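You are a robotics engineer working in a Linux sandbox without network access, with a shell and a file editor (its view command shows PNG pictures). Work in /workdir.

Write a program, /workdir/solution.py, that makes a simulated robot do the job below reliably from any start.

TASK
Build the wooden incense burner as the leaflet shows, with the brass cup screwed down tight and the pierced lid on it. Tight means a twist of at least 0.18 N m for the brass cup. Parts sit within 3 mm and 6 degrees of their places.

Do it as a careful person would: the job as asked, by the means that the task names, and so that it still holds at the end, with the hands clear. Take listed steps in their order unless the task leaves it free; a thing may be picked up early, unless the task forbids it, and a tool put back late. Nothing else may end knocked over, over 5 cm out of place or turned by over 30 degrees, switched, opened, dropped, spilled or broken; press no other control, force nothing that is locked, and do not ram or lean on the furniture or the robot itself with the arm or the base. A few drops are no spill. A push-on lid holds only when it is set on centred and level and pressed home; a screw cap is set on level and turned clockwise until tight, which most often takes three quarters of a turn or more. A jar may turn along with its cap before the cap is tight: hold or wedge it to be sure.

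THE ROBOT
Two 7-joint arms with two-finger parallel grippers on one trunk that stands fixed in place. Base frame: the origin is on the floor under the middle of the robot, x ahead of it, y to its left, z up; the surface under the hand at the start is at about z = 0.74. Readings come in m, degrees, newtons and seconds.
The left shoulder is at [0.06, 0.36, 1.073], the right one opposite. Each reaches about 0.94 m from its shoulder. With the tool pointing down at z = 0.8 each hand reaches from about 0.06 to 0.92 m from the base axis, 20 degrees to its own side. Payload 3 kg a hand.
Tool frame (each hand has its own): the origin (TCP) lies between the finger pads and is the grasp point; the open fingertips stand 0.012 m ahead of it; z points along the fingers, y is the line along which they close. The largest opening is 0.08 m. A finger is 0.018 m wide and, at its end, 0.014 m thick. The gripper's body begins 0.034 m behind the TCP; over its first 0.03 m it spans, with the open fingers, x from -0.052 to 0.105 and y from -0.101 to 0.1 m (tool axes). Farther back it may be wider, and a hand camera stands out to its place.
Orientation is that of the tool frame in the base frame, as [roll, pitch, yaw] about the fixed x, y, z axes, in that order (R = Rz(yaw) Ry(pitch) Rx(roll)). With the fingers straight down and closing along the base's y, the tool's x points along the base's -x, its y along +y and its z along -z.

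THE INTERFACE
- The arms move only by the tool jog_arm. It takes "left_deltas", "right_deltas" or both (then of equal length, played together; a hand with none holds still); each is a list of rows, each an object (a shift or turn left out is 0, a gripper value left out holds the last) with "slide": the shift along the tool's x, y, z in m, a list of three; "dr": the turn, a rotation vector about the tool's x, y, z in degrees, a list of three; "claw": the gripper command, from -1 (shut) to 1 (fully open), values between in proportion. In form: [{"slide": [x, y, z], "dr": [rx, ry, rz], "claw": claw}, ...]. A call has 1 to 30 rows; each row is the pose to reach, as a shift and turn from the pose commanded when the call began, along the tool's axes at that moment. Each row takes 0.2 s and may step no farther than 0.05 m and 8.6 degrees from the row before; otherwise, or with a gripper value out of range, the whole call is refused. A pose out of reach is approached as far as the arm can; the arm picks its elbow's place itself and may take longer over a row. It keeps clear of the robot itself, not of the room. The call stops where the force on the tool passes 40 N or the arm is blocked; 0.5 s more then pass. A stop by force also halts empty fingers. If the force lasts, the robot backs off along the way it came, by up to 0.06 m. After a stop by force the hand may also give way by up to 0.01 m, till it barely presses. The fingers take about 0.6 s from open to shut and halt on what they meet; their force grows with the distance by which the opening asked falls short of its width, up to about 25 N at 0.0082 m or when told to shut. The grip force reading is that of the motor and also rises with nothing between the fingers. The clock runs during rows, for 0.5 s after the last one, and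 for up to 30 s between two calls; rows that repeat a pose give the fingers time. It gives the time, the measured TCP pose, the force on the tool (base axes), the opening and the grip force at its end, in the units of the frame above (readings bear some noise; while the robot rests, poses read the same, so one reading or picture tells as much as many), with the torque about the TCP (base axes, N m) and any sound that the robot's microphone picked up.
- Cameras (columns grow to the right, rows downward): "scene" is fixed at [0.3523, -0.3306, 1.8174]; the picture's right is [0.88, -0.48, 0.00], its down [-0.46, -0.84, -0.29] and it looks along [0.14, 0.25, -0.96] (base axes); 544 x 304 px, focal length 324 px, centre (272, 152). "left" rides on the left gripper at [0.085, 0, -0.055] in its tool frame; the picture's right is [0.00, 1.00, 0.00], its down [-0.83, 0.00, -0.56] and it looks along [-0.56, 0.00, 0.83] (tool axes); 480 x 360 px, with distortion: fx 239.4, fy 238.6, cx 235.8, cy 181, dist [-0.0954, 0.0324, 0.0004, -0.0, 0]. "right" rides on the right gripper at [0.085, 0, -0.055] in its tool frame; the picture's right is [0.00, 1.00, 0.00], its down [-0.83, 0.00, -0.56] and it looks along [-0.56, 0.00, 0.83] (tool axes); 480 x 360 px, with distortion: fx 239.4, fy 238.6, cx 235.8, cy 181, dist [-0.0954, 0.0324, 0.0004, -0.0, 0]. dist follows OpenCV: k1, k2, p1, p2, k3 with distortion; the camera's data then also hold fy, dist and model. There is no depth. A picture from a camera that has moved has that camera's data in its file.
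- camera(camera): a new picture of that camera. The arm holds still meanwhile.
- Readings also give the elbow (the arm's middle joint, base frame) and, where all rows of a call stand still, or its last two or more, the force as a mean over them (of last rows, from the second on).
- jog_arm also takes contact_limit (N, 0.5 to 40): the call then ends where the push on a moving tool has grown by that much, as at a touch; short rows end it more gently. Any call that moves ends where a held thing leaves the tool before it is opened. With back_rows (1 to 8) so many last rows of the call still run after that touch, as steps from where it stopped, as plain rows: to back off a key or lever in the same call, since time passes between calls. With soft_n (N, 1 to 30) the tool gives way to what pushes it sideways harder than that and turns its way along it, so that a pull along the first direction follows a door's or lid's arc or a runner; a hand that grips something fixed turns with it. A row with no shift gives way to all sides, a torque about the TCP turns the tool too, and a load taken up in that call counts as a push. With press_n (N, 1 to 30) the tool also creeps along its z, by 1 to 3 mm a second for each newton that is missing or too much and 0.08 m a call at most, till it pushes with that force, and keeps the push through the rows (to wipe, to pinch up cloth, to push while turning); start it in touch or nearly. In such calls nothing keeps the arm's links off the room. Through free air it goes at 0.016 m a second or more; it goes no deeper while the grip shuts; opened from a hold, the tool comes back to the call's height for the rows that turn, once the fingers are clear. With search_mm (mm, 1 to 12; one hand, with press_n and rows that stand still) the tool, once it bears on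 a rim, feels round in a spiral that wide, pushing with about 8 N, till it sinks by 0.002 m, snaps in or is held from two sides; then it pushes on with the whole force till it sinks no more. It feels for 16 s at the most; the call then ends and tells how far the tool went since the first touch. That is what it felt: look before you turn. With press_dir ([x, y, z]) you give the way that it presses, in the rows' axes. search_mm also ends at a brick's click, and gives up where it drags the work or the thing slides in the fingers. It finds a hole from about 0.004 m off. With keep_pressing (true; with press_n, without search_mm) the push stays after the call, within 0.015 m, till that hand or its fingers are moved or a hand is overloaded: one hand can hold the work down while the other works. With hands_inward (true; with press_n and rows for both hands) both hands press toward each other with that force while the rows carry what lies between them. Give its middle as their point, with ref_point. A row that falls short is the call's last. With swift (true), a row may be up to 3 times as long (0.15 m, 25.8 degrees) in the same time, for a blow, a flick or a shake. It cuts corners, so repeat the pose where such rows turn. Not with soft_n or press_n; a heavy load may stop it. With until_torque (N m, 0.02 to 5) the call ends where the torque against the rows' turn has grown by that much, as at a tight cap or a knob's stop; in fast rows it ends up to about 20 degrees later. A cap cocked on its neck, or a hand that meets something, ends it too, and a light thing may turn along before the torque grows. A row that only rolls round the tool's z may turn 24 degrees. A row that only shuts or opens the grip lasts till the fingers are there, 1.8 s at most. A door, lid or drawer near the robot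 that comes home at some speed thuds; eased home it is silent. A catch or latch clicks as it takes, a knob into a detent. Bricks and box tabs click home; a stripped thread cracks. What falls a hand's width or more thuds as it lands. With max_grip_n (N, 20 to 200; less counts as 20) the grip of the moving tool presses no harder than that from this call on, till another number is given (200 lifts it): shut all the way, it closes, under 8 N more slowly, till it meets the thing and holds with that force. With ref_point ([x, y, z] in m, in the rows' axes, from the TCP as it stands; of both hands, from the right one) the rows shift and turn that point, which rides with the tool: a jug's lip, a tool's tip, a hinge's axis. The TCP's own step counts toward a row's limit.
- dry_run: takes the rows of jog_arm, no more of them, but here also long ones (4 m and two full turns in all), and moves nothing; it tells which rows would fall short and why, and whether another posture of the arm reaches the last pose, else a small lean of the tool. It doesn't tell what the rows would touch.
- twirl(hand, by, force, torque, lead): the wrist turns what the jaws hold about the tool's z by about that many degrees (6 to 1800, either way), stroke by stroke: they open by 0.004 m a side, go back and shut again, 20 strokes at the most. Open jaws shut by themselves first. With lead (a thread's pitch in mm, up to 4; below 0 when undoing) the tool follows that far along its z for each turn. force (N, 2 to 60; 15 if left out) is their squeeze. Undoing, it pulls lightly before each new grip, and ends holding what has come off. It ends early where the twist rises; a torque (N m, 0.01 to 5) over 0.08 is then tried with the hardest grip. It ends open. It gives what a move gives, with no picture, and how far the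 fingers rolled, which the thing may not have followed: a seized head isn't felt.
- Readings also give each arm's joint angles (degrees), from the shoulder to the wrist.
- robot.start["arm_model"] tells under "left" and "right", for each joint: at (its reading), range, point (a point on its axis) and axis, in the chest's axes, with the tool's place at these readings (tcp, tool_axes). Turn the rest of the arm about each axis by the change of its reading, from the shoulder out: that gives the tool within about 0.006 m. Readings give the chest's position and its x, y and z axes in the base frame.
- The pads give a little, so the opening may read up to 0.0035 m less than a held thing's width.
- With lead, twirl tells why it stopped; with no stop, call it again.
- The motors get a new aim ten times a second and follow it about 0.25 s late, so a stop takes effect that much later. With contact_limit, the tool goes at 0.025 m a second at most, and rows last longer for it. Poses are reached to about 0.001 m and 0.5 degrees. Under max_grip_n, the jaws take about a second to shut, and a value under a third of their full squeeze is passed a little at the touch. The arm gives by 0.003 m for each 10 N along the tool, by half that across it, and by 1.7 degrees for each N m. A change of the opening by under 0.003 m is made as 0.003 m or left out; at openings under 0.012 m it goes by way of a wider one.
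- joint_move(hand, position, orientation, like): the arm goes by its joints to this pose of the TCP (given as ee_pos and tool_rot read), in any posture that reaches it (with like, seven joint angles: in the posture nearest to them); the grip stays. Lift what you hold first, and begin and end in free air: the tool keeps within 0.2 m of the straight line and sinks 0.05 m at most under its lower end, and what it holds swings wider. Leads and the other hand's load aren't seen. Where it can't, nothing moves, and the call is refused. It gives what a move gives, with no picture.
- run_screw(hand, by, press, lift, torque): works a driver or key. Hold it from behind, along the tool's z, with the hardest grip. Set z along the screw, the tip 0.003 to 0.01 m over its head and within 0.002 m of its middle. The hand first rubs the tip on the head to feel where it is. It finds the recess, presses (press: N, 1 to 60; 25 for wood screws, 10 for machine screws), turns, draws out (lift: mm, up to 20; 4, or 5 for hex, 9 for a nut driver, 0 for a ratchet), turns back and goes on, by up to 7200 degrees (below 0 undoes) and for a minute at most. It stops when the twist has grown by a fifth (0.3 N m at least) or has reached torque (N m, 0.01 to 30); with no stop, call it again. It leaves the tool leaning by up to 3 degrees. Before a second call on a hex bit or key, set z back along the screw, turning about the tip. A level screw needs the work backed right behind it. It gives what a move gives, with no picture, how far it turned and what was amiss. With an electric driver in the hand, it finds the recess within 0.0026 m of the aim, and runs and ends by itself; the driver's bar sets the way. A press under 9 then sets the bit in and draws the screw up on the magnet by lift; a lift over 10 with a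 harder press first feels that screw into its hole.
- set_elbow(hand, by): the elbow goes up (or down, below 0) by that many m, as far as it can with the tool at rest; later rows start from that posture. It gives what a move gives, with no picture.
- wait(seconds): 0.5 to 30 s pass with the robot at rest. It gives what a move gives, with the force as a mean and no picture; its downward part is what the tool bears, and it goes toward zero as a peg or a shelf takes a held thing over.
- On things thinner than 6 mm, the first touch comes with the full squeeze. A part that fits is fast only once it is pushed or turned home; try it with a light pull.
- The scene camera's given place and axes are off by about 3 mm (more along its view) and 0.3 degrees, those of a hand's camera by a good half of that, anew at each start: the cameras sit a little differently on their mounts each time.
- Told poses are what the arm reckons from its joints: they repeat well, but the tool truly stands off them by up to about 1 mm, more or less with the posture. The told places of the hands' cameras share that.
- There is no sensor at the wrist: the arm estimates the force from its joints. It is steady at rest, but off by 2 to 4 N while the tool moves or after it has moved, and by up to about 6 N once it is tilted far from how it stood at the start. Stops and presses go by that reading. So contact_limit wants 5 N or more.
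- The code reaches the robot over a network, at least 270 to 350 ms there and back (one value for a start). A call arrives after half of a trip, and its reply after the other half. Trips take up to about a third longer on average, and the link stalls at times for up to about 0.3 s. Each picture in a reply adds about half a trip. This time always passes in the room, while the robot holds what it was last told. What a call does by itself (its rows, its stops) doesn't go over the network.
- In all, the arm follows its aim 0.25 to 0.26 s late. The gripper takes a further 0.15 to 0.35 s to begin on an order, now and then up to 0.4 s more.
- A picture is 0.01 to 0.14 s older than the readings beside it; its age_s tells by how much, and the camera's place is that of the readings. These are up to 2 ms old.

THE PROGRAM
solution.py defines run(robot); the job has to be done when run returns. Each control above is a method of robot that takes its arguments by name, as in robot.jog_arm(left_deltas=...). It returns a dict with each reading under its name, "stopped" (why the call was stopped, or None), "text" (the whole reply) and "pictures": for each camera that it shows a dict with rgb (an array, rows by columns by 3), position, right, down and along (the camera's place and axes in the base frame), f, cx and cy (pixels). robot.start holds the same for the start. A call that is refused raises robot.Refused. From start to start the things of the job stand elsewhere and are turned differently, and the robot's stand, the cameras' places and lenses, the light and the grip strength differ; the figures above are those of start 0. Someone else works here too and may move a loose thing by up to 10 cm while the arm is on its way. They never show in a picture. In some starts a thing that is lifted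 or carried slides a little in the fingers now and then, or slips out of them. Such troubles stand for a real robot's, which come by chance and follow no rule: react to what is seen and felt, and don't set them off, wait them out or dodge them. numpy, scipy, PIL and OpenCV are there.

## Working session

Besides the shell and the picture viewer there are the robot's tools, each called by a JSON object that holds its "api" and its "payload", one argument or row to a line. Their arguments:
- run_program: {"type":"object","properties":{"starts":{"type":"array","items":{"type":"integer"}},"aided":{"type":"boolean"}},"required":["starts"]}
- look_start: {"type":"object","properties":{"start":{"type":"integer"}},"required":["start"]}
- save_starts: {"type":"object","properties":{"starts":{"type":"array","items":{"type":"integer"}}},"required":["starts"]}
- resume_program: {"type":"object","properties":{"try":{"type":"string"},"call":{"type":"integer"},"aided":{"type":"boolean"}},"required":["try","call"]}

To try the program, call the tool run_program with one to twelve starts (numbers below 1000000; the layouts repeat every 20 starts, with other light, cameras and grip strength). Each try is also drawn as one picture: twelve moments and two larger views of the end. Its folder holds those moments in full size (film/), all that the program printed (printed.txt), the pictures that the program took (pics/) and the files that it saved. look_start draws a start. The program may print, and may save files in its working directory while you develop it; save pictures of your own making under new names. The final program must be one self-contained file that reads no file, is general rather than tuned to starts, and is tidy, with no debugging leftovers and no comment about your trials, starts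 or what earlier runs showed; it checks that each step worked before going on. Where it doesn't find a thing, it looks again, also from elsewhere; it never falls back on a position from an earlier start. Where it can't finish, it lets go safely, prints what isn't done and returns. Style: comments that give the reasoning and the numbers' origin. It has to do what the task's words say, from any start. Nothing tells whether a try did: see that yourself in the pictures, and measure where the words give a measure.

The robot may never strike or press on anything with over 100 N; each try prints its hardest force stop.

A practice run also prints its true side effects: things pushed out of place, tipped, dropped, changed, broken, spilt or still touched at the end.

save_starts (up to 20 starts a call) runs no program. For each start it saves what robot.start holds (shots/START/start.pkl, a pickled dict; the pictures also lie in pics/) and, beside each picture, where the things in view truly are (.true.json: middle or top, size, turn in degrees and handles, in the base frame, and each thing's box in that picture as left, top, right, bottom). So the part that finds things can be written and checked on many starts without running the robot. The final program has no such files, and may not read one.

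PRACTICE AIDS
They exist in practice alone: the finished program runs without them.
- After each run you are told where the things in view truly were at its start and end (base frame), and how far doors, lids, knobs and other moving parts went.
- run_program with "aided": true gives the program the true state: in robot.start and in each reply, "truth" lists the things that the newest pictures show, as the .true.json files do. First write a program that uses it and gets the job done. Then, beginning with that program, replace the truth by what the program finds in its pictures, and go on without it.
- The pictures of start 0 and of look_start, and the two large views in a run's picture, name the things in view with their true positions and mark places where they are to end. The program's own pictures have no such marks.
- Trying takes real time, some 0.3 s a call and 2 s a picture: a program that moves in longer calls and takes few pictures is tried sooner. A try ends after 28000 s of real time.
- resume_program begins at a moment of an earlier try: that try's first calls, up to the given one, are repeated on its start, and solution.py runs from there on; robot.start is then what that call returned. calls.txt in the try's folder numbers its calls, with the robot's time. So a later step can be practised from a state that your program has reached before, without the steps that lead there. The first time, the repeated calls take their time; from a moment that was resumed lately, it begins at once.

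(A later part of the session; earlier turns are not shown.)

View /workdir/v/h.png

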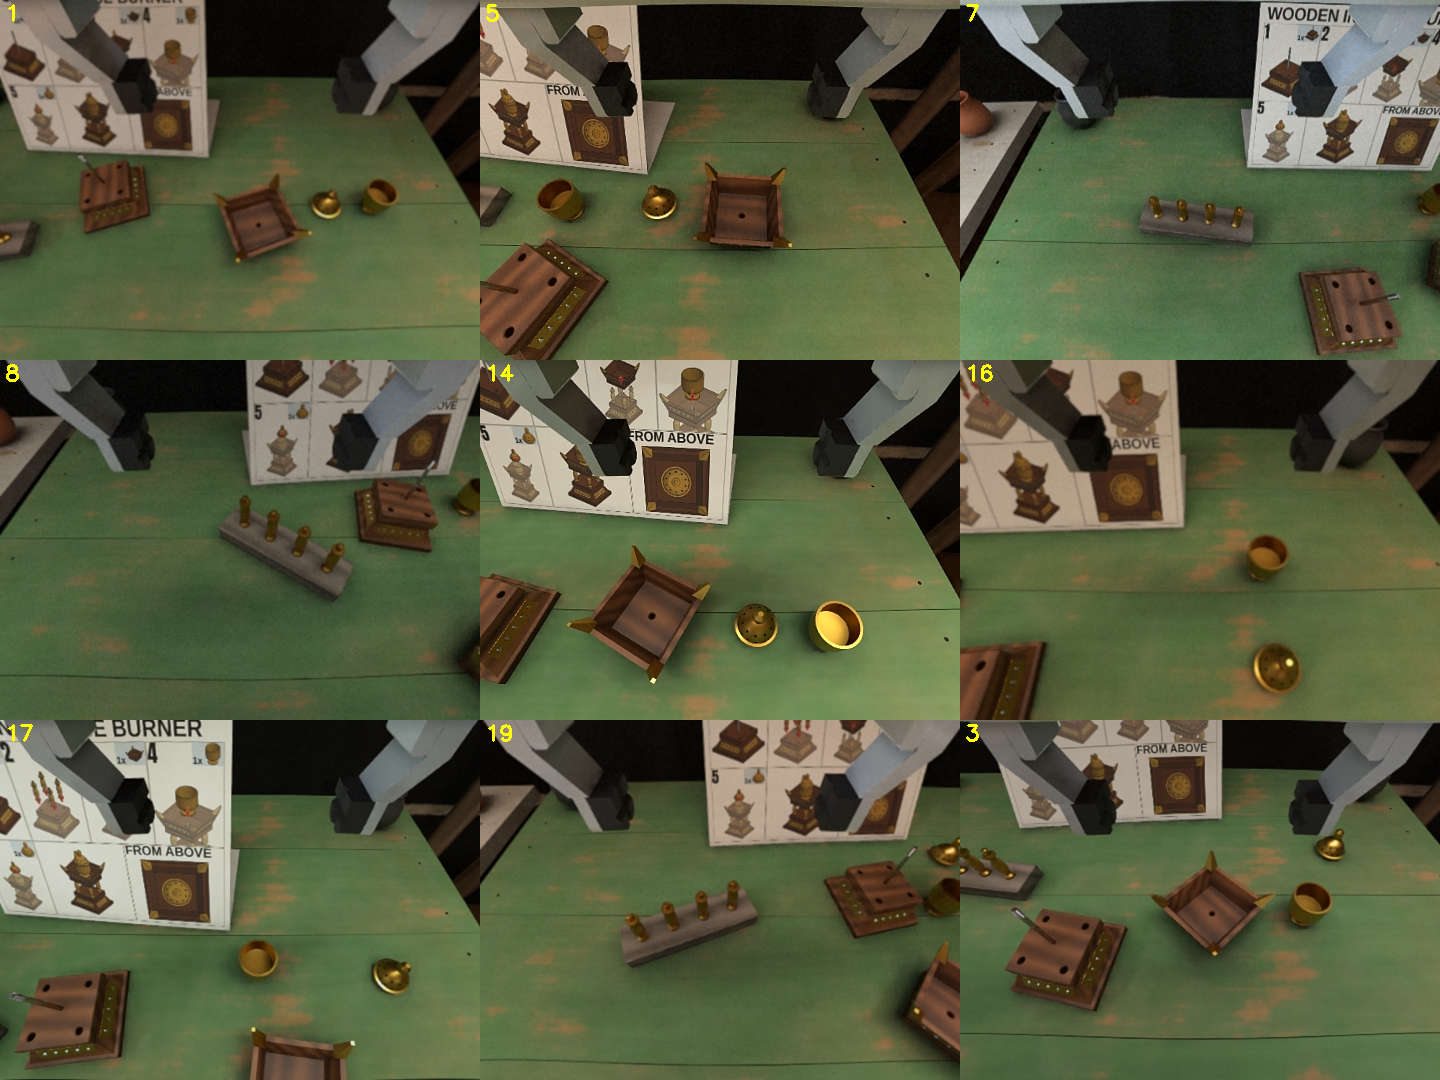

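```bash
cd /workdir; cat > base.py <<'E'
import numpy as np, cv2, pickle
from scipy.spatial.transform import Rotation as Rot
def Rz(a): return Rot.from_euler('z',a,degrees=True).as_matrix()
def Ry(a): return Rot.from_euler('y',a,degrees=True).as_matrix()
DOWN=np.diag([-1.,1,-1])
def ori(yaw=0,pitch=0):
    # pitch>0: fingers lean toward heading
    return Rz(yaw)@Ry(-pitch)@DOWN
CAMP=np.array([0.085,0,-0.055]); CAMA=np.array([-0.562,0,0.827])
class Bot:
    def __init__(s,robot):
        s.r=robot; s.last=robot.start; s.n=0
    def pose(s,h):
        return np.array(s.last[h+'_ee_pos']),Rot.from_euler('xyz',s.last[h+'_tool_rot'],degrees=True).as_matrix()
    def jog(s,h,rows,**k):
        s.last=s.r.jog_arm(**{h+'_deltas':rows},**k); return s.last
    def move(s,h,p,R=None,claw=None,step=0.04,astep=8,**k):
        p0,R0=s.pose(h)
        if R is None: R=R0
        d=R0.T@(np.array(p)-p0); rv=Rot.from_matrix(R0.T@R).as_rotvec(degrees=True)
        n=int(max(1,np.ceil(np.linalg.norm(d)/step),np.ceil(np.linalg.norm(rv)/astep)))
        n=min(n,30)
        rows=[]
        for i in range(1,n+1):
            r={'slide':[float(x) for x in d*i/n],'dr':[float(x) for x in rv*i/n]}
            if claw is not None: r['claw']=claw
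            rows.append(r)
        o=s.jog(h,rows,**k)
        if o['stopped']: print('stopped',o['stopped'])
        return o
    def grip(s,h,w,**k):
        return s.jog(h,[{'claw':float(np.clip(w/0.04-1,-1,1))}],**k)
    def view(s,h,target,dist,yaw,pitch):
        R=ori(yaw,pitch)
        return np.array(target)-R@CAMA*dist-R@CAMP,R
    def snap(s,h,name):
        o=s.r.camera(camera=h); p=o['pictures'][h]
        pickle.dump({'pic':p,'truth':o.get('truth'),'last':{k:v for k,v in s.last.items() if k!='pictures'}},open(name+'.pkl','wb'))
        return o
    def show(s,h,tag=''):
        l=s.last
        print(tag,'t',l['time_s'],'p',l[h+'_ee_pos'],'r',l[h+'_tool_rot'],'F',l[h+'_wrist_force'],'M',l[h+'_moment'],'w',l[h+'_grip_width'],'g',l[h+'_grip_force'],'stop',l['stopped'])
def things(o,name): return [t for t in o['truth'] if t['name']==name]
E
cat base.py > solution.py; cat >> solution.py <<'E'
def run(robot):
    b=Bot(robot); S=robot.start
    print(S['truth'])
    h='right'
    def C(n): return np.array(things(S,n)[0]['centre'])
    L=C('leaflet')
    o=b.move(h,[0.55,-0.15,1.05],ori(0,0)); print(o['text']); print(o.keys(), o['pictures'].keys())
    for i,(dy,dz) in enumerate([(0.12,0.06),(-0.12,0.06),(0.1,-0.04),(-0.08,-0.04)]):
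        p,R=b.view(h,L+[dz*0.5-0.02,dy,dz+0.02],0.2,-6,15)
        b.move(h,p,R); o=b.snap(h,f'leaf{i}')
    print(o['text'],o.keys())
    b.move(h,[0.45,-0.15,1.05],ori(0,0))
    for n in ['burner foot','burner crown','pierced lid','brass cup']:
        c=C(n)
        for j,(pt,d) in enumerate([(0,0.2),(35,0.22),(50,0.22)]):
            p,R=b.view(h,c+[0,0,0.02+(0.03 if pt==50 else 0)],d,0,pt)
            print(n,p)
            b.move(h,p,R); b.show(h); b.snap(h,n.split()[1]+str(j))
        b.move(h,[0.47,c[1],0.95],ori(0,20))
E
```

```text
(no output)
```

{"api": "run_program", "payload": {
  "starts": [14],
  "aided": true
}}

```text
start 14: the program ran to its end; ended at 56 s after 38 calls; force stops 0; side effects: none; picture: runs/003_start14/film.png
truly, at the start (base frame, m): burner foot middle [0.618, 0.013, 0.806], turned -13.0 degrees; brass pillar middle [0.633, 0.323, 0.791], turned -103.0 degrees; brass pillar middle [0.622, 0.279, 0.791], turned -103.0 degrees; brass pillar middle [0.611, 0.234, 0.791], turned -103.0 degrees; brass pillar middle [0.601, 0.189, 0.791], turned -103.0 degrees; burner crown middle [0.63, -0.197, 0.77], turned -117.0 degrees; pierced lid middle [0.622, -0.329, 0.766], turned 6.0 degrees; brass cup middle [0.61, -0.415, 0.766], turned 11.0 degrees; pillar rack middle [0.617, 0.256, 0.753], turned -103.0 degrees; leaflet middle [0.902, -0.094, 0.873], turned -96.0 degrees; clay pot middle [0.94, -0.52, 0.786], turned -90.0 degrees
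truly, at the end (base frame, m): burner foot middle [0.618, 0.013, 0.806], turned -13.0 degrees; brass pillar middle [0.633, 0.323, 0.791], turned -103.0 degrees; brass pillar middle [0.622, 0.279, 0.791], turned -103.0 degrees; brass pillar middle [0.611, 0.234, 0.791], turned -103.0 degrees; brass pillar middle [0.601, 0.189, 0.791], turned -103.0 degrees; burner crown middle [0.63, -0.197, 0.77], turned -117.0 degrees; pierced lid middle [0.622, -0.329, 0.766], turned 6.0 degrees; brass cup middle [0.61, -0.415, 0.766], turned 11.0 degrees; pillar rack middle [0.617, 0.256, 0.753], turned -103.0 degrees
 'left_tool_rot', 'left_wrist_force', 'left_moment', 'left_grip_width', 'left_grip_force', 'left_joint angles', 'left_elbow', 'right_ee_pos', 'right_tool_rot', 'right_wrist_force', 'right_moment', 'right_grip_width', 'right_grip_force', 'right_joint angles', 'right_elbow', "right joints allow a turn about the tool's z of", 'chest position', 'chest axes', 'truth', 'pictures']) dict_keys([])
taken dict_keys(['stopped', 'text', 'taken', 'truth', 'pictures'])
burner foot [0.5906 0.013  0.9364]
 t 18.7 p [0.5899, 0.014, 0.9371] r [-179.9, -0.1, 179.9] F [0.2, -0.3, -0.7] M [0.05, 0.27, 0.07] w 0.0799 g 0.0 stop None
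burner foot [0.51353817 0.013      0.90782017]
 t 21.2 p [0.5137, 0.0118, 0.9073] r [179.6, 35.4, 179.8] F [2.1, -1.5, 0.3] M [0.03, 0.51, 0.03] w 0.0799 g 0.1 stop None
burner foot [0.49592101 0.013      0.9079955 ]
 t 24.5 p [0.4969, 0.0126, 0.9077] r [-179.7, 49.9, -179.5] F [-0.6, -2.4, 0.4] M [0.16, 0.3, 0.27] w 0.0799 g 0.1 stop None
burner crown [ 0.6026 -0.197   0.9004]
 t 29.8 p [0.6016, -0.1967, 0.9014] r [179.9, 0.4, 179.8] F [0.0, -0.9, -0.1] M [0.23, 0.0, 0.24] w 0.0799 g 0.0 stop None
burner crown [ 0.52553817 -0.197       0.87182017]
 t 32.9 p [0.5258, -0.1977, 0.8721] r [-179.7, 34.6, -179.7] F [0.1, -3.2, 0.9] M [0.16, 0.55, 0.18] w 0.0799 g 0.0 stop None
burner crown [ 0.50792101 -0.197       0.8719955 ]
 t 34.9 p [0.5163, -0.1971, 0.8714] r [179.8, 42.8, 179.6] F [0.6, -2.0, -1.5] M [0.23, 0.12, 0.22] w 0.0799 g 0.1 stop None
pierced lid [ 0.5946 -0.329   0.8964]
 t 39.2 p [0.5947, -0.3295, 0.8953] r [179.9, -0.4, -179.7] F [-0.6, -0.2, 0.9] M [-0.17, 0.15, 0.04] w 0.0799 g 0.0 stop None
pierced lid [ 0.51753817 -0.329       0.86782017]
 t 42.5 p [0.5174, -0.3285, 0.868] r [-179.5, 35.5, -179.8] F [-0.9, -1.3, 0.3] M [0.18, 0.09, 0.05] w 0.0799 g 0.1 stop None
pierced lid [ 0.49992101 -0.329       0.8679955 ]
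 t 44.5 p [0.5009, -0.3289, 0.8681] r [179.8, 50.2, 179.5] F [1.3, -0.7, -0.2] M [-0.02, 0.26, 0.13] w 0.0799 g 0.1 stop None
brass cup [ 0.5826 -0.415   0.8964]
 t 49.0 p [0.5829, -0.4147, 0.8958] r [179.8, -0.1, -179.8] F [1.1, -1.4, 0.8] M [0.24, 0.22, 0.23] w 0.0799 g 0.1 stop None
brass cup [ 0.50553817 -0.415       0.86782017]
 t 51.9 p [0.5052, -0.4147, 0.8674] r [-179.8, 35.2, -180.0] F [1.0, -2.6, 0.7] M [0.22, 0.33, 0.06] w 0.0799 g 0.0 stop None
brass cup [ 0.48792101 -0.415       0.8679955 ]
 t 53.9 p [0.4886, -0.4152, 0.868] r [-179.9, 49.8, 179.9] F [0.2, -0.5, -0.5] M [0.18, 0.3, 0.06] w 0.0799 g 0.1 stop None
```

```bash
cd /workdir; ls -R runs/003_start14 | head -80; head -c 6000 runs/003_start14/printed.txt | tail -c +1500; cat > mont.py <<'E'
import sys,pickle,cv2,numpy as np
# mont.py out cols scale files...
out,cols,sc=sys.argv[1],int(sys.argv[2]),float(sys.argv[3])
ims=[]
for f in sys.argv[4:]:
    if f.endswith('pkl'): im=pickle.load(open(f,'rb'))['pic']['rgb'][:,:,::-1]
    else: im=cv2.imread(f)
    if im.shape[0]==360 and im.shape[1]==480: im=im[::-1,::-1]
    im=cv2.resize(np.ascontiguousarray(im),None,fx=sc,fy=sc,interpolation=cv2.INTER_CUBIC)
    cv2.putText(im,f.split('/')[-1][:-4],(5,15),0,0.5,(0,255,255),1)
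    ims.append(im)
H=max(i.shape[0] for i in ims);W=max(i.shape[1] for i in ims)
ims=[cv2.copyMakeBorder(i,0,H-i.shape[0],0,W-i.shape[1],0) for i in ims]
while len(ims)%cols: ims.append(ims[0]*0)
cv2.imwrite(out,np.vstack([np.hstack(ims[i:i+cols]) for i in range(0,len(ims),cols)]))
E
D=$(dirname $(find runs/003_start14 -name leaf0.pkl)); python3 mont.py v/a.png 2 1.6 $D/leaf?.pkl;  python3 mont.py v/b.png 3 1.2 $D/foot?.pkl $D/crown?.pkl $D/lid?.pkl
```

```text
runs/003_start14:
calls.txt
crown0.pkl
crown1.pkl
crown2.pkl
cup0.pkl
cup1.pkl
cup2.pkl
film
film.png
foot0.pkl
foot1.pkl
foot2.pkl
leaf0.pkl
leaf1.pkl
leaf2.pkl
leaf3.pkl
lid0.pkl
lid1.pkl
lid2.pkl
pics
printed.txt
solution.py

runs/003_start14/film:
00_0s.png
01_5s.png
02_10s.png
03_16s.png
04_22s.png
05_27s.png
06_27s.png
07_33s.png
08_39s.png
09_45s.png
10_52s.png
11_56s.png

runs/003_start14/pics:
000_left.json
000_left.png
000_right.json
000_right.png
000_scene.json
000_scene.png
003_right.json
003_right.png
006_right.json
006_right.png
009_right.json
009_right.png
011_right.json
011_right.png
015_right.json
015_right.png
017_right.json
017_right.png
020_right.json
020_right.png
024_right.json
024_right.png
027_right.json
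027_right.png
029_right.json
029_right.png
033_right.json
033_right.png
035_right.json
035_right.png
038_right.json
038_right.png
041_right.json
041_right.png
044_right.json
044_right.png
046_right.json
046_right.png
0.09, 0.091], 'yaw': -90.0, 'tilt': 0, 'foot_top_z': [0.74, 0.831]}]
time_s: 1.8
left_ee_pos: [0.6194, 0.2554, 1.0736]
left_tool_rot: [179.9, 0.0, 180.0]
left_wrist_force: [0.2, 0.0, -1.0]
left_moment: [0.02, 0.12, 0.03]
left_grip_width: 0.0799
left_grip_force: 0.2
left_joint angles: [6.0, 3.6, 4.7, 113.7, -0.4, 62.7, 10.9]
left_elbow: [0.161, 0.3429, 1.383]
right_ee_pos: [0.5494, -0.1501, 1.0494]
right_tool_rot: [-179.9, 0.0, 179.9]
right_wrist_force: [0.8, -1.4, 2.2]
right_moment: [0.21, 0.33, -0.02]
right_grip_width: 0.0799
right_grip_force: 0.1
right_joint angles: [13.7, -1.3, 9.5, 123.3, 0.1, 57.9, 23.3]
right_elbow: [0.1291, -0.3291, 1.3911]
right joints allow a turn about the tool's z of: [90.0, -230.0]
chest position: [0.0003, -0.0001, 1.0731]
chest axes: [[1.0, 0.0, -0.0002], [0.0, 1.0, 0.0001], [0.0002, -0.0001, 1.0]]
dict_keys(['stopped', 'text', 'time_s', 'left_ee_pos', 'left_tool_rot', 'left_wrist_force', 'left_moment', 'left_grip_width', 'left_grip_force', 'left_joint angles', 'left_elbow', 'right_ee_pos', 'right_tool_rot', 'right_wrist_force', 'right_moment', 'right_grip_width', 'right_grip_force', 'right_joint angles', 'right_elbow', "right joints allow a turn about the tool's z of", 'chest position', 'chest axes', 'truth', 'pictures']) dict_keys([])
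taken dict_keys(['stopped', 'text', 'taken', 'truth', 'pictures'])
burner foot [0.5906 0.013  0.9364]
 t 18.7 p [0.5899, 0.014, 0.9371] r [-179.9, -0.1, 179.9] F [0.2, -0.3, -0.7] M [0.05, 0.27, 0.07] w 0.0799 g 0.0 stop None
burner foot [0.51353817 0.013      0.90782017]
 t 21.2 p [0.5137, 0.0118, 0.9073] r [179.6, 35.4, 179.8] F [2.1, -1.5, 0.3] M [0.03, 0.51, 0.03] w 0.0799 g 0.1 stop None
burner foot [0.49592101 0.013      0.9079955 ]
 t 24.5 p [0.4969, 0.0126, 0.9077] r [-179.7, 49.9, -179.5] F [-0.6, -2.4, 0.4] M [0.16, 0.3, 0.27] w 0.0799 g 0.1 stop None
burner crown [ 0.6026 -0.197   0.9004]
 t 29.8 p [0.6016, -0.1967, 0.9014] r [179.9, 0.4, 179.8] F [0.0, -0.9, -0.1] M [0.23, 0.0, 0.24] w 0.0799 g 0.0 stop None
burner crown [ 0.52553817 -0.197       0.87182017]
 t 32.9 p [0.5258, -0.1977, 0.8721] r [-179.7, 34.6, -179.7] F [0.1, -3.2, 0.9] M [0.16, 0.55, 0.18] w 0.0799 g 0.0 stop None
burner crown [ 0.50792101 -0.197       0.8719955 ]
 t 34.9 p [0.5163, -0.1971, 0.8714] r [179.8, 42.8, 179.6] F [0.6, -2.0, -1.5] M [0.23, 0.12, 0.22] w 0.0799 g 0.1 stop None
pierced lid [ 0.5946 -0.329   0.8964]
 t 39.2 p [0.5947, -0.3295, 0.8953] r [179.9, -0.4, -179.7] F [-0.6, -0.2, 0.9] M [-0.17, 0.15, 0.04] w 0.0799 g 0.0 stop None
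pierced lid [ 0.51753817 -0.329       0.86782017]
 t 42.5 p [0.5174, -0.3285, 0.868] r [-179.5, 35.5, -179.8] F [-0.9, -1.3, 0.3] M [0.18, 0.09, 0.05] w 0.0799 g 0.1 stop None
pierced lid [ 0.49992101 -0.329       0.8679955 ]
 t 44.5 p [0.5009, -0.3289, 0.8681] r [179.8, 50.2, 179.5] F [1.3, -0.7, -0.2] M [-0.02, 0.26, 0.13] w 0.0799 g 0.1 stop None
brass cup [ 0.5826 -0.415   0.8964]
 t 49.0 p [0.5829, -0.4147, 0.8958] r [179.8, -0.1, -179.8] F [1.1, -1.4, 0.8] M [0.24, 0.22, 0.23] w 0.0799 g 0.1 stop None
brass cup [ 0.50553817 -0.415       0.86782017]
 t 51.9 p [0.5052, -0.4147, 0.8674] r [-179.8, 35.2, -180.0] F [1.0, -2.6, 0.7] M [0.22, 0.33, 0.06] w 0.0799 g 0.0 stop None
brass cup [ 0.48792101 -0.415       0.8679955 ]
 t 53.9 p [0.4886, -0.4152, 0.868] r [-179.9, 49.8, 179.9] F [0.2, -0.5, -0.5] M [0.18, 0.3, 0.06] w 0.0799 g 0.1 stop None
```

View /workdir/v/a.png

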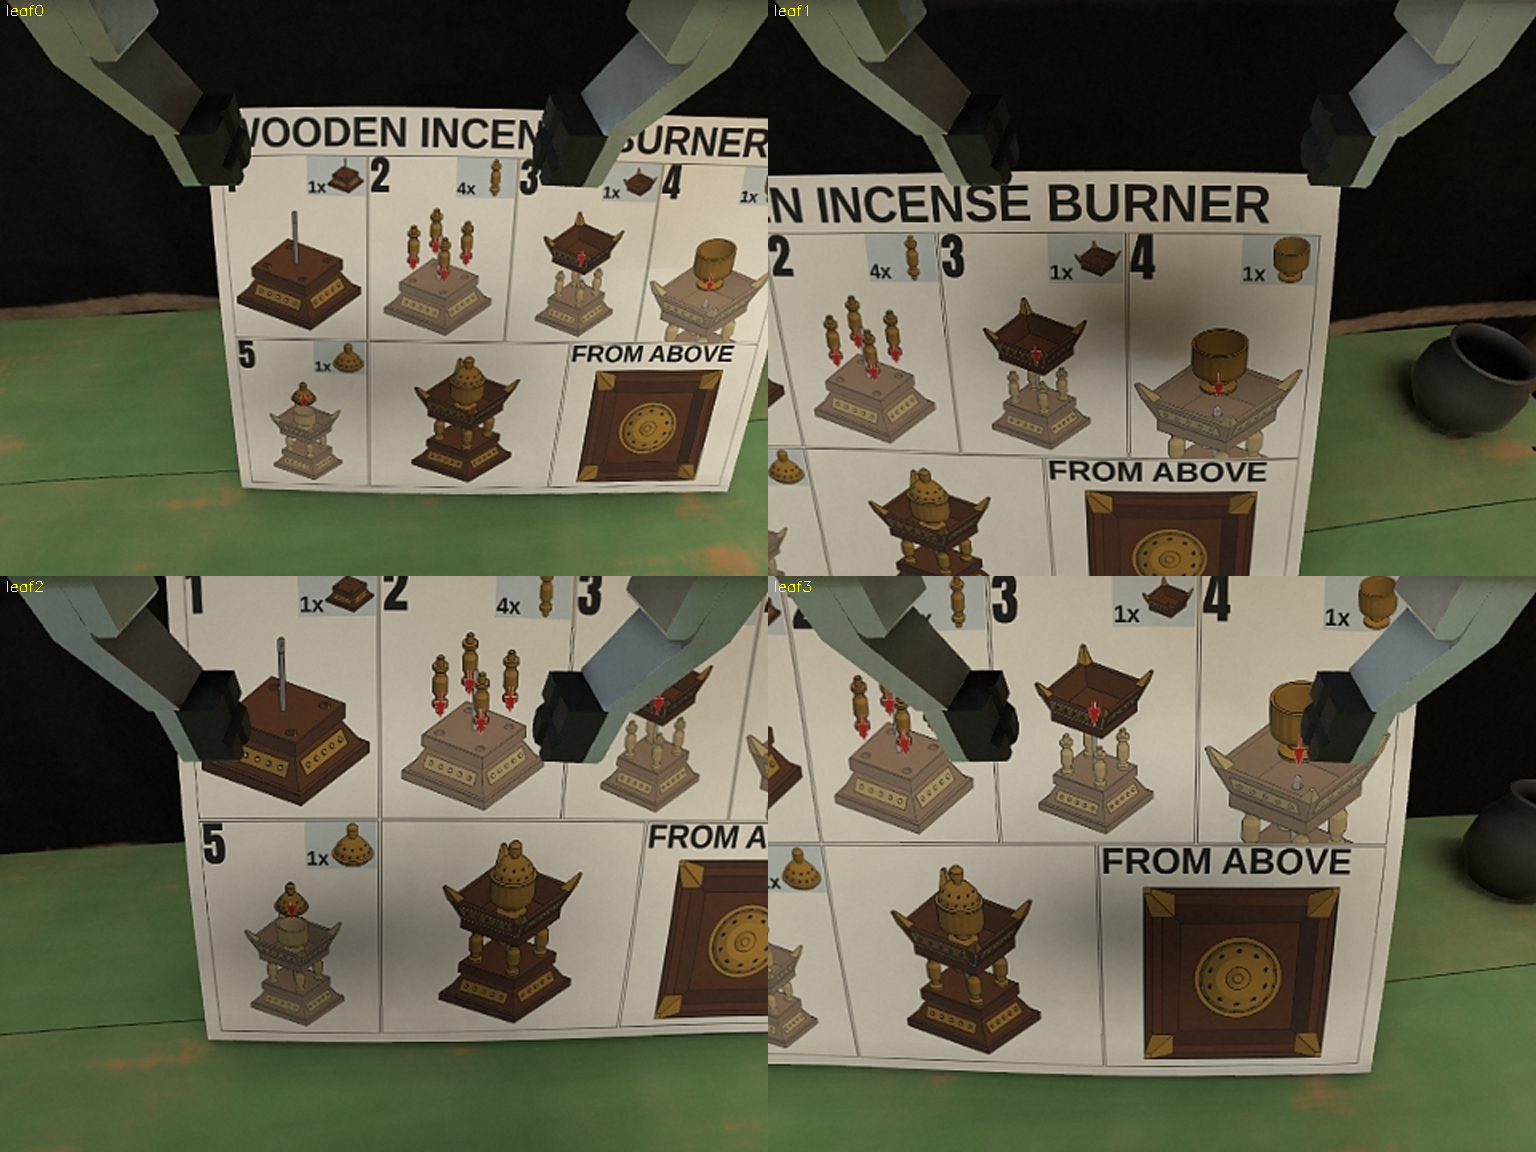

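View /workdir/v/b.png

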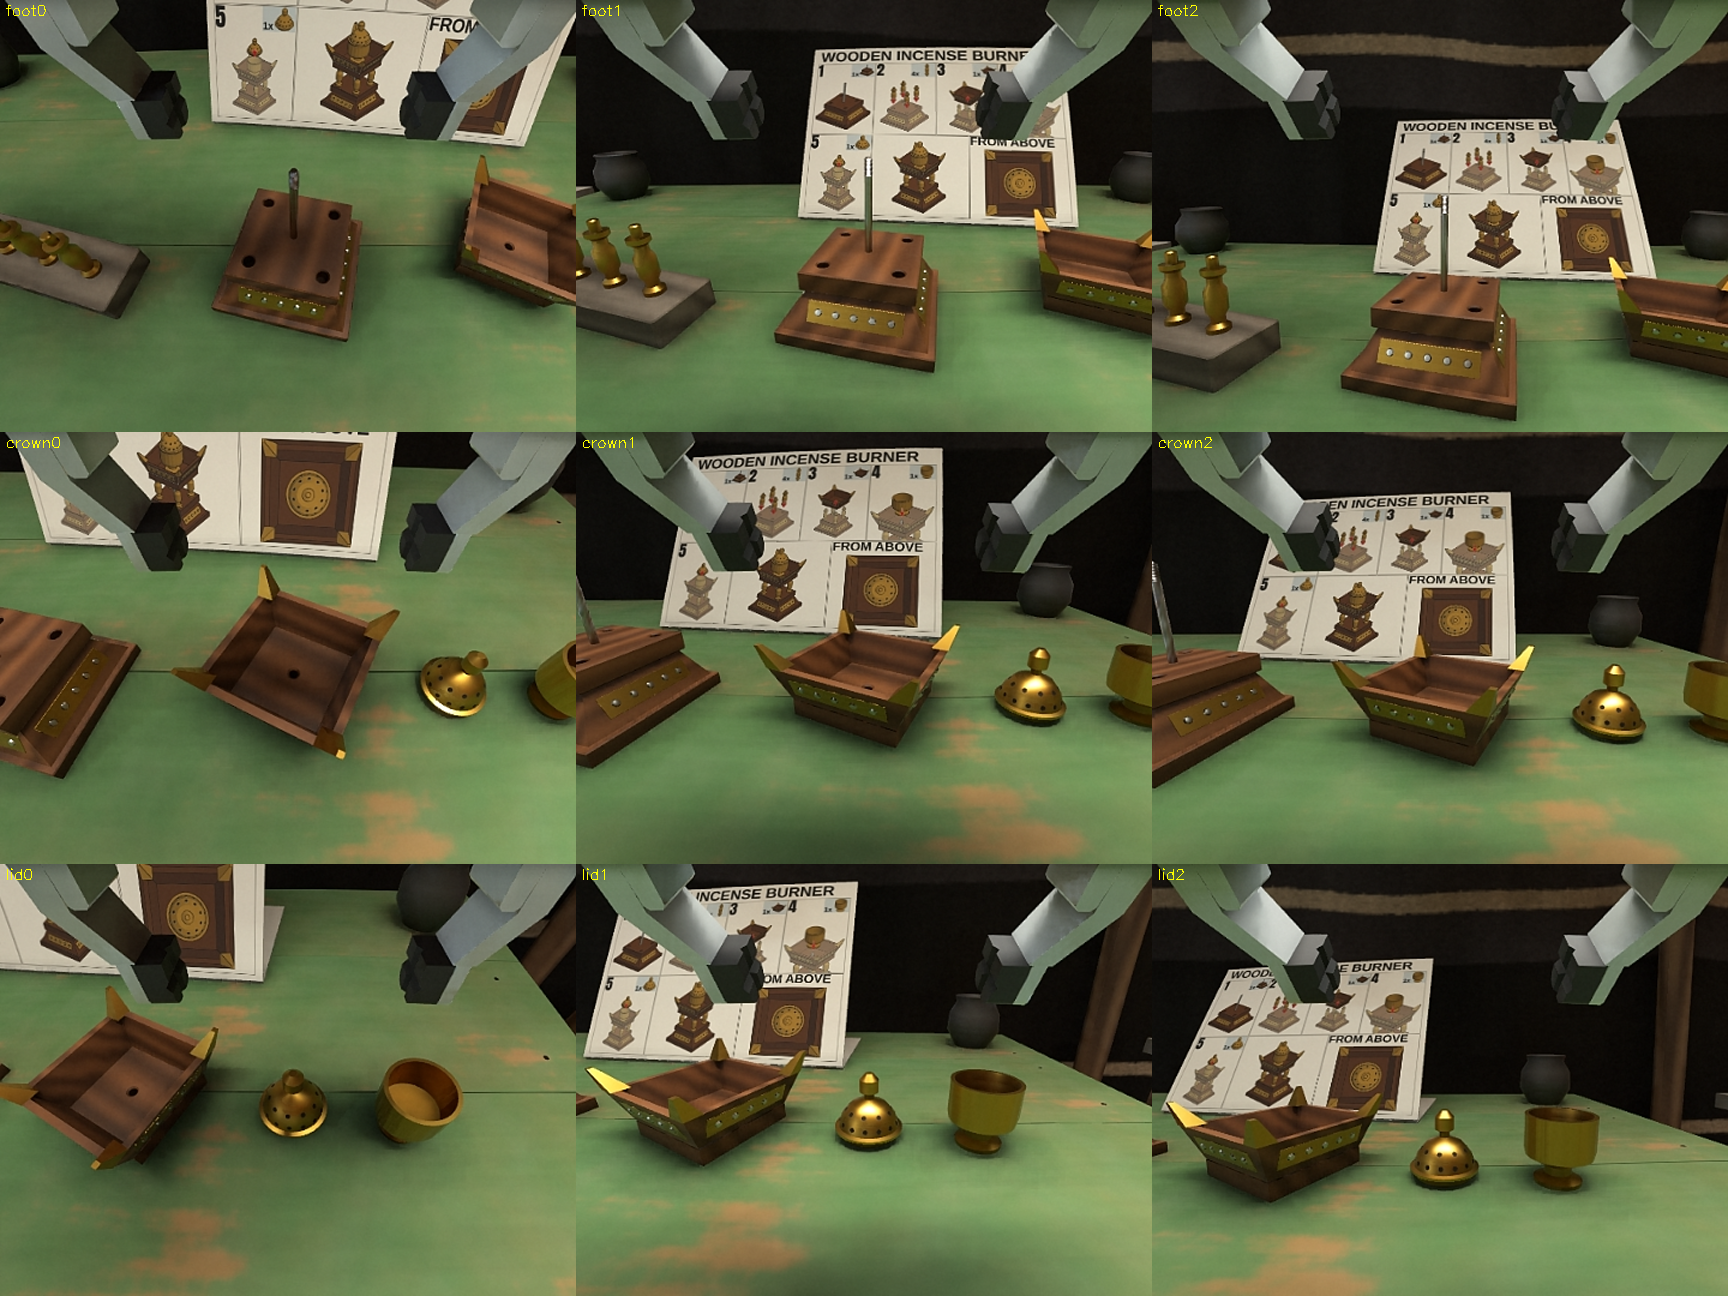

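```bash
cd /workdir; cat > geo.py <<'E'
import numpy as np,cv2,pickle
def K(p): return np.array([[p['f'],0,p['cx']],[0,p.get('fy',p['f']),p['cy']],[0,0,1.]])
def Rc(p): return np.array([p['right'],p['down'],p['along']],float)
def dist(p): return np.array(p.get('dist',[0,0,0,0,0]),float)
def proj(p,X):
    X=np.asarray(X,float); c=(X-np.array(p['position']))@Rc(p).T
    x=c[...,0]/c[...,2]; y=c[...,1]/c[...,2]; k1,k2,p1,p2,k3=dist(p); r=x*x+y*y
    g=1+k1*r+k2*r*r+k3*r**3
    xd=x*g+2*p1*x*y+p2*(r+2*x*x); yd=y*g+p1*(r+2*y*y)+2*p2*x*y
    return np.stack([p['f']*xd+p['cx'],p.get('fy',p['f'])*yd+p['cy']],-1)
def ray(p,uv):
    n=cv2.undistortPoints(np.array(uv,float).reshape(-1,1,2),K(p),dist(p)).reshape(-1,2)
    d=np.c_[n,np.ones(len(n))]@Rc(p); return d/np.linalg.norm(d,axis=1)[:,None]
def plane(p,o,ex,ey,xr,yr,res,grid=True):
    xs=np.arange(xr[0],xr[1],res); ys=np.arange(yr[1],yr[0],-res)
    X=np.array(o)+xs[None,:,None]*np.array(ex)+ys[:,None,None]*np.array(ey)
    uv=proj(p,X).astype(np.float32)
    im=cv2.remap(np.ascontiguousarray(p['rgb'][:,:,::-1]),uv[...,0],uv[...,1],cv2.INTER_CUBIC)
    im=(255*(im/255.)**0.7).astype(np.uint8)
    if grid:
        g=im.copy()
        for x in np.arange(np.ceil(xr[0]*100),xr[1]*100):
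            u=int(round((x/100-xr[0])/res)); cv2.line(g,(u,0),(u,len(ys)),(255,255,0),1); cv2.putText(im,f'{x*10:.0f}',(u+2,12),0,0.4,(255,255,255),1)
        for y in np.arange(np.ceil(yr[0]*100),yr[1]*100):
            v=int(round((yr[1]-y/100)/res)); cv2.line(g,(0,v),(len(xs),v),(255,255,0),1); cv2.putText(im,f'{y*10:.0f}',(2,v-2),0,0.4,(255,255,255),1)
        im=cv2.addWeighted(im,0.75,g,0.25,0)
    return im
def side(p,c,xr,yr,res):
    d=np.array(c[:2])-p['position'][:2]; d/=np.linalg.norm(d)
    return plane(p,[c[0],c[1],0.74],[d[1],-d[0],0],[0,0,1],xr,yr,res)
def top(p,c,z,yaw,r,res):
    a=np.radians(yaw)
    return plane(p,[c[0],c[1],z],[np.sin(a),-np.cos(a),0],[np.cos(a),np.sin(a),0],(-r,r),(-r,r),res)
def L(f): return pickle.load(open(f,'rb'))['pic']
def tri(obs):
    A=np.zeros((3,3));b=np.zeros(3)
    for p,uv in obs:
        d=ray(p,uv)[0]; M=np.eye(3)-np.outer(d,d); A+=M; b+=M@p['position']
    X=np.linalg.solve(A,b); return X,[np.round(proj(p,X)-uv,1) for p,uv in obs]
def tile(ims,cols,out):
    H=max(i.shape[0] for i in ims);W=max(i.shape[1] for i in ims)
    ims=[cv2.copyMakeBorder(i,0,H-i.shape[0],0,W-i.shape[1],0) for i in ims]
    while len(ims)%cols: ims.append(ims[0]*0)
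    cv2.imwrite(out,np.vstack([np.hstack(ims[i:i+cols]) for i in range(0,len(ims),cols)]))
E
python3 -c "
from geo import *
D='runs/003_start14/'
ims=[side(L(D+'lid2.pkl'),[0.622,-0.329],(-.04,.04),(-.01,.09),0.0002),side(L(D+'cup2.pkl'),[0.61,-0.415],(-.04,.04),(-.01,.09),0.0002),side(L(D+'foot2.pkl'),[0.601,0.189],(-.04,.04),(-.01,.09),0.0002),side(L(D+'foot2.pkl'),[0.618,0.013],(-.04,.04),(.04,.14),0.0002)]
tile(ims,4,'v/a.png')
ims=[top(L(D+f'foot{i}.pkl'),[0.618,0.013],0.74+0.052,-13,0.065,0.00025) for i in range(3)]+[top(L(D+f'crown{i}.pkl'),[0.63,-0.197],0.74+0.040,-27,0.065,0.00025) for i in range(3)]
tile(ims,3,'v/b.png')
"
```

```text
(no output)
```

View /workdir/v/a.png

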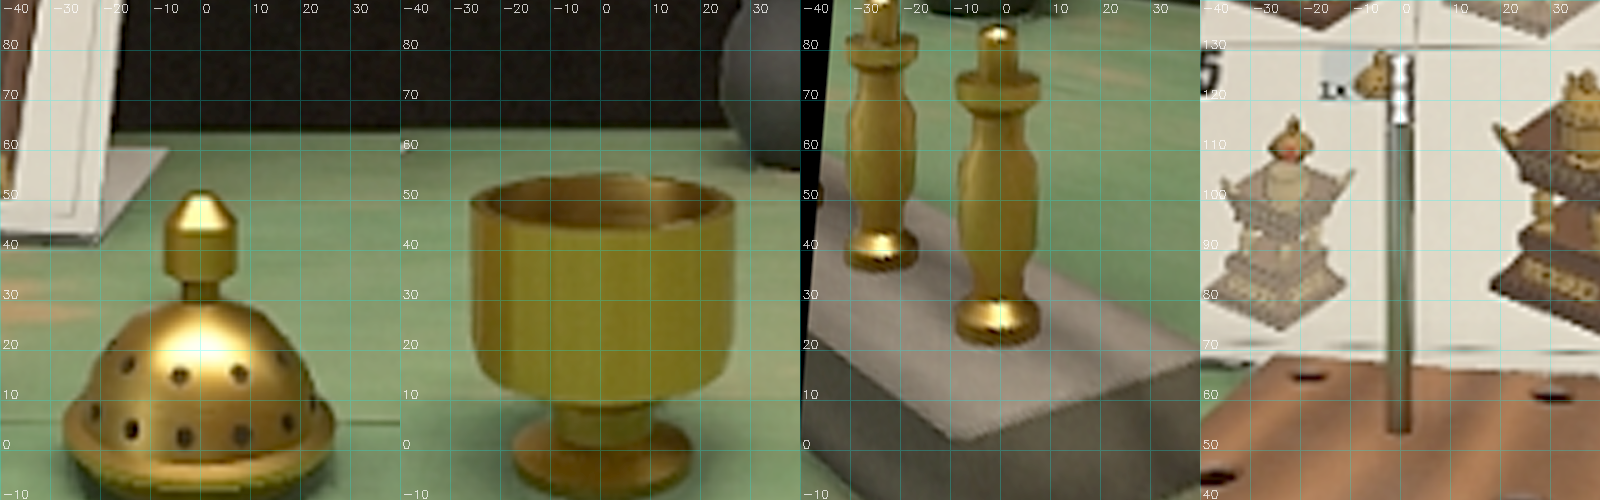

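View /workdir/v/b.png

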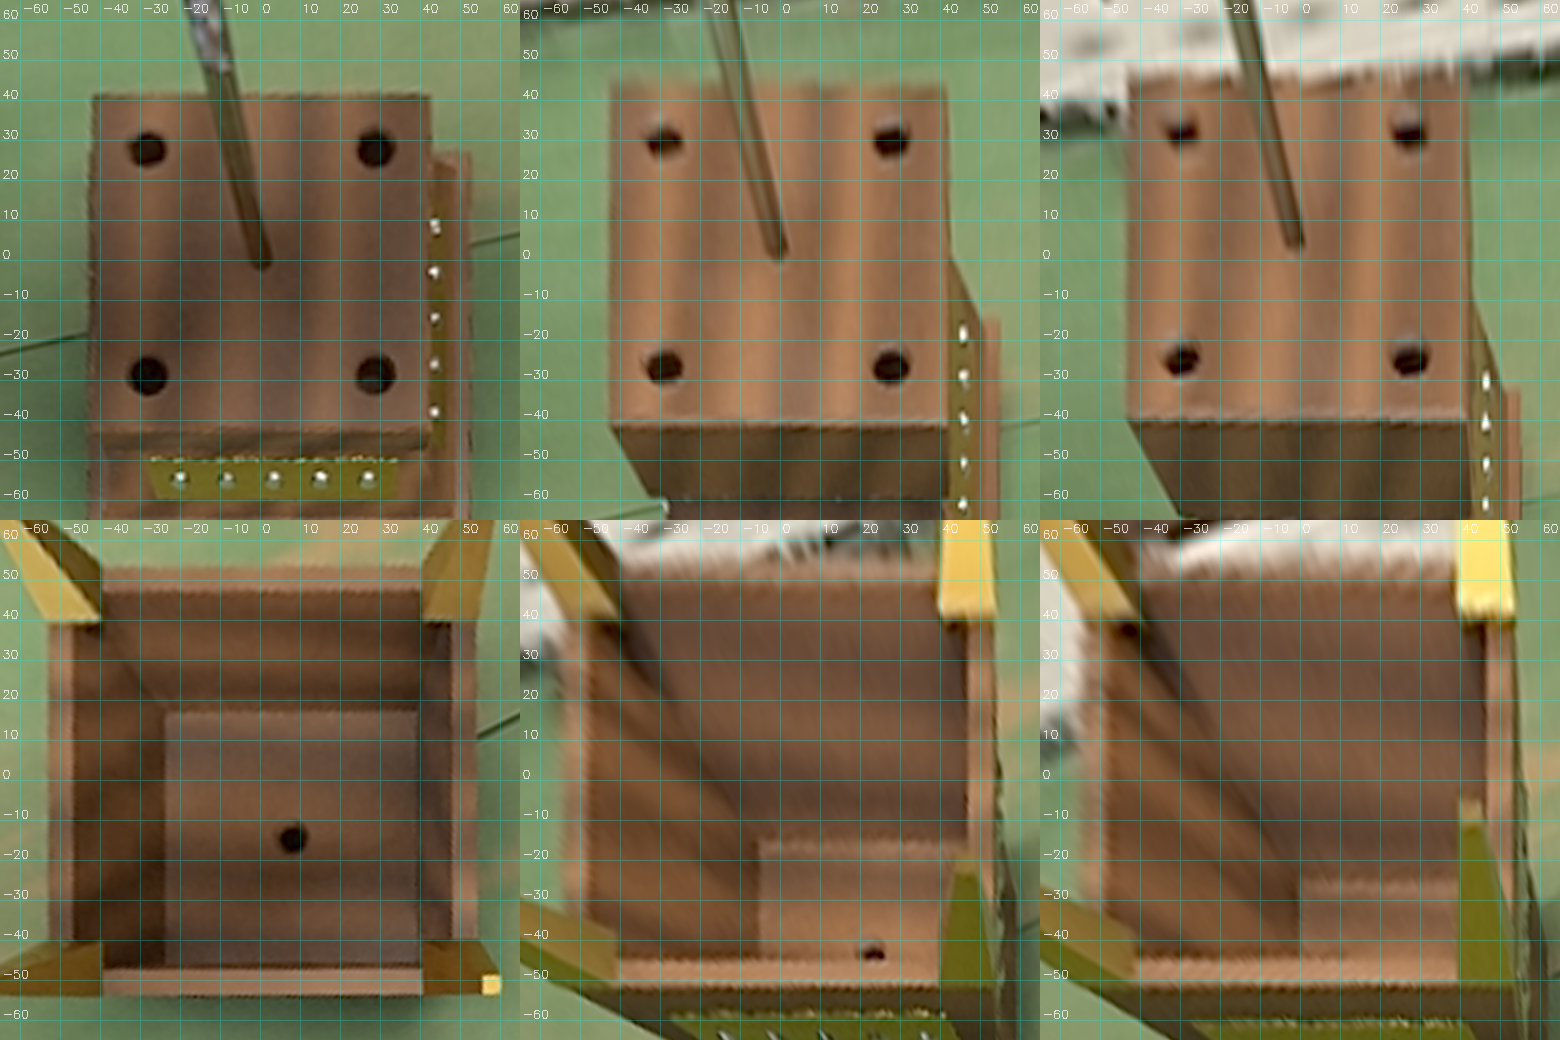

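```bash
cd /workdir; cat base.py > solution.py; cat >> solution.py <<'E'
def run(robot):
    b=Bot(robot); S=robot.start
    h='left'
    P=sorted([np.array(t['centre']) for t in things(S,'brass pillar')],key=lambda c:c[1])
    F=things(S,'burner foot')[0]; fc=np.array(F['centre']); fy=F['yaw']
    def err(p,R):
        p0,R0=b.pose(h); return np.round((p0-p)*1000,1),np.round(Rot.from_matrix(R0@R.T).as_rotvec(degrees=True),1)
    def fine(p,R,n=3,**k):
        for i in range(n):
            b.move(h,p,R,**k); print('  ',i,*err(p,R),b.last[h+'_wrist_force'])
    R=ori(-13)
    p=np.r_[P[0][:2],0.87]
    fine(p,R,4); b.snap(h,'over80')
    for d in [0.0003]*4+[-0.0003]*6:
        b.jog(h,[{'slide':[d,d,0]}]); print('step',d,*err(p,R))
    b.last=robot.wait(seconds=2); print('wait',*err(p,R))
    b.grip(h,0.0); b.show(h); b.snap(h,'over0')
    b.grip(h,0.034); b.show(h); b.snap(h,'over34')
    p=np.r_[P[0][:2],0.812]
    fine(p,R,2); b.snap(h,'at')
    o=b.grip(h,0); b.show(h,'grip'); b.snap(h,'gripped')
    b.move(h,p+[0,0,0.03],R,step=0.01); b.show(h,'lift')
    b.move(h,p+[0,0,0.12],R); b.show(h,'lift'); o=b.snap(h,'lifted'); print(things(o,'brass pillar'))
    pv,Rv=b.view('right',p+[0,0,0.11],0.2,70,50)
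    b.move('right',pv+[0,0,0.02],Rv); b.show('right'); b.snap('right','side')
    b.move('right',[0.45,-0.3,1.0],ori(0))
    hole=fc+Rz(fy)@[0.028,-0.028,0]
    p=np.r_[hole[:2],0.93]; b.move(h,p,R)
    p[2]=0.858; fine(p,R,3); o=b.snap(h,'hover'); print(things(o,'brass pillar'),hole)
    p[2]=0.838
    o=b.move(h,p,R,step=0.002,contact_limit=6); b.show(h,'down'); print(o['text']); o=b.snap(h,'down'); print(things(o,'brass pillar'))
    o=b.jog(h,[{}]*5,press_n=10,search_mm=3); b.show(h,'search'); print(o['text']); o=b.snap(h,'search'); print(things(o,'brass pillar'))
    b.grip(h,0.03); b.move(h,p+[0,0,0.08],R); o=b.snap(h,'done'); print(things(o,'brass pillar'))
E
```

```text
(no output)
```

{"api": "run_program", "payload": {
  "starts": [14],
  "aided": true
}}

```text
start 14: the program ran to its end; ended at 73 s after 43 calls; force stops 0; side effects: none; picture: runs/004_start14/film.png
truly, at the start (base frame, m): burner foot middle [0.618, 0.013, 0.806], turned -13.0 degrees; brass pillar middle [0.633, 0.323, 0.791], turned -103.0 degrees; brass pillar middle [0.622, 0.279, 0.791], turned -103.0 degrees; brass pillar middle [0.611, 0.234, 0.791], turned -103.0 degrees; brass pillar middle [0.601, 0.189, 0.791], turned -103.0 degrees; burner crown middle [0.63, -0.197, 0.77], turned -117.0 degrees; pierced lid middle [0.622, -0.329, 0.766], turned 6.0 degrees; brass cup middle [0.61, -0.415, 0.766], turned 11.0 degrees; pillar rack middle [0.617, 0.256, 0.753], turned -103.0 degrees; leaflet middle [0.902, -0.094, 0.873], turned -96.0 degrees; clay pot middle [0.94, -0.52, 0.786], turned -90.0 degrees
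truly, at the end (base frame, m): burner foot middle [0.599, 0.007, 0.806], turned -8.0 degrees; brass pillar middle [0.679, -0.147, 0.749], turned -151.0 degrees; burner crown middle [0.63, -0.197, 0.77], turned -117.0 degrees; pierced lid middle [0.622, -0.329, 0.766], turned 6.0 degrees; brass cup middle [0.61, -0.415, 0.766], turned 11.0 degrees; leaflet middle [0.91, -0.096, 0.873], turned -96.0 degrees; pillar rack middle [0.617, 0.256, 0.753], turned -103.0 degrees
6]}, {'name': 'brass pillar', 'centre': [0.611, 0.234, 0.791], 'size': [0.017, 0.017, 0.07], 'yaw': -103.0, 'tilt': 0, 'foot_top_z': [0.756, 0.826]}, {'name': 'brass pillar', 'centre': [0.639, -0.021, 0.821], 'size': [0.017, 0.017, 0.07], 'yaw': -104.0, 'tilt': 1, 'foot_top_z': [0.786, 0.856]}]
search t 68.6 p [0.6391, -0.024, 0.8414] r [179.9, 0.4, 165.8] F [3.2, 5.0, 5.0] M [-0.11, 0.01, -0.12] w 0.0164 g 25.5 stop None
time_s: 68.6
left_ee_pos: [0.6391, -0.024, 0.8414]
left_tool_rot: [179.9, 0.4, 165.8]
left_wrist_force: [3.2, 5.0, 5.0]
left_mean force: [0.2, 0.62, 6.28]
left_moment: [-0.11, 0.01, -0.12]
left_grip_width: 0.0164
left_grip_force: 25.5
left_joint angles: [25.3, 42.1, 9.7, 92.2, -9.3, 46.1, 24.7]
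left_elbow: [0.2999, 0.2309, 1.253]
right_ee_pos: [0.4518, -0.2994, 1.001]
right_tool_rot: [-179.9, -0.4, -179.8]
right_wrist_force: [2.2, 0.9, -0.5]
right_mean force: [1.33, 1.63, -0.48]
right_moment: [-0.01, 0.38, 0.35]
right_grip_width: 0.0799
right_grip_force: 0.0
right_joint angles: [-19.1, -23.2, 28.1, 151.2, 13.8, 50.8, -2.0]
right_elbow: [0.0181, -0.304, 1.3918]
left joints allow a turn about the tool's z of: [260.0, -120.0]
the left tool went since the first touch: [-0.0002, -0.003, 0.0002]
chest position: [-0.0, -0.0, 1.0731]
chest axes: [[1.0, 0.0, 0.0001], [0.0, 1.0, 0.0], [-0.0001, 0.0, 1.0]]
[{'name': 'brass pillar', 'centre': [0.633, 0.323, 0.791], 'size': [0.017, 0.017, 0.07], 'yaw': -103.0, 'tilt': 0, 'foot_top_z': [0.756, 0.826]}, {'name': 'brass pillar', 'centre': [0.622, 0.279, 0.791], 'size': [0.017, 0.017, 0.07], 'yaw': -103.0, 'tilt': 0, 'foot_top_z': [0.756, 0.826]}, {'name': 'brass pillar', 'centre': [0.611, 0.234, 0.791], 'size': [0.017, 0.017, 0.07], 'yaw': -103.0, 'tilt': 0, 'foot_top_z': [0.756, 0.826]}, {'name': 'brass pillar', 'centre': [0.639, -0.023, 0.821], 'size': [0.017, 0.017, 0.07], 'yaw': -102.0, 'tilt': 3, 'foot_top_z': [0.786, 0.857]}]
[{'name': 'brass pillar', 'centre': [0.633, 0.323, 0.791], 'size': [0.017, 0.017, 0.07], 'yaw': -103.0, 'tilt': 0, 'foot_top_z': [0.756, 0.826]}, {'name': 'brass pillar', 'centre': [0.622, 0.279, 0.791], 'size': [0.017, 0.017, 0.07], 'yaw': -103.0, 'tilt': 0, 'foot_top_z': [0.756, 0.826]}, {'name': 'brass pillar', 'centre': [0.611, 0.234, 0.791], 'size': [0.017, 0.017, 0.07], 'yaw': -103.0, 'tilt': 0, 'foot_top_z': [0.756, 0.826]}, {'name': 'brass pillar', 'centre': [0.679, -0.147, 0.749], 'size': [0.017, 0.017, 0.07], 'yaw': -151.0, 'tilt': 90, 'foot_top_z': [0.737, 0.761]}]
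```

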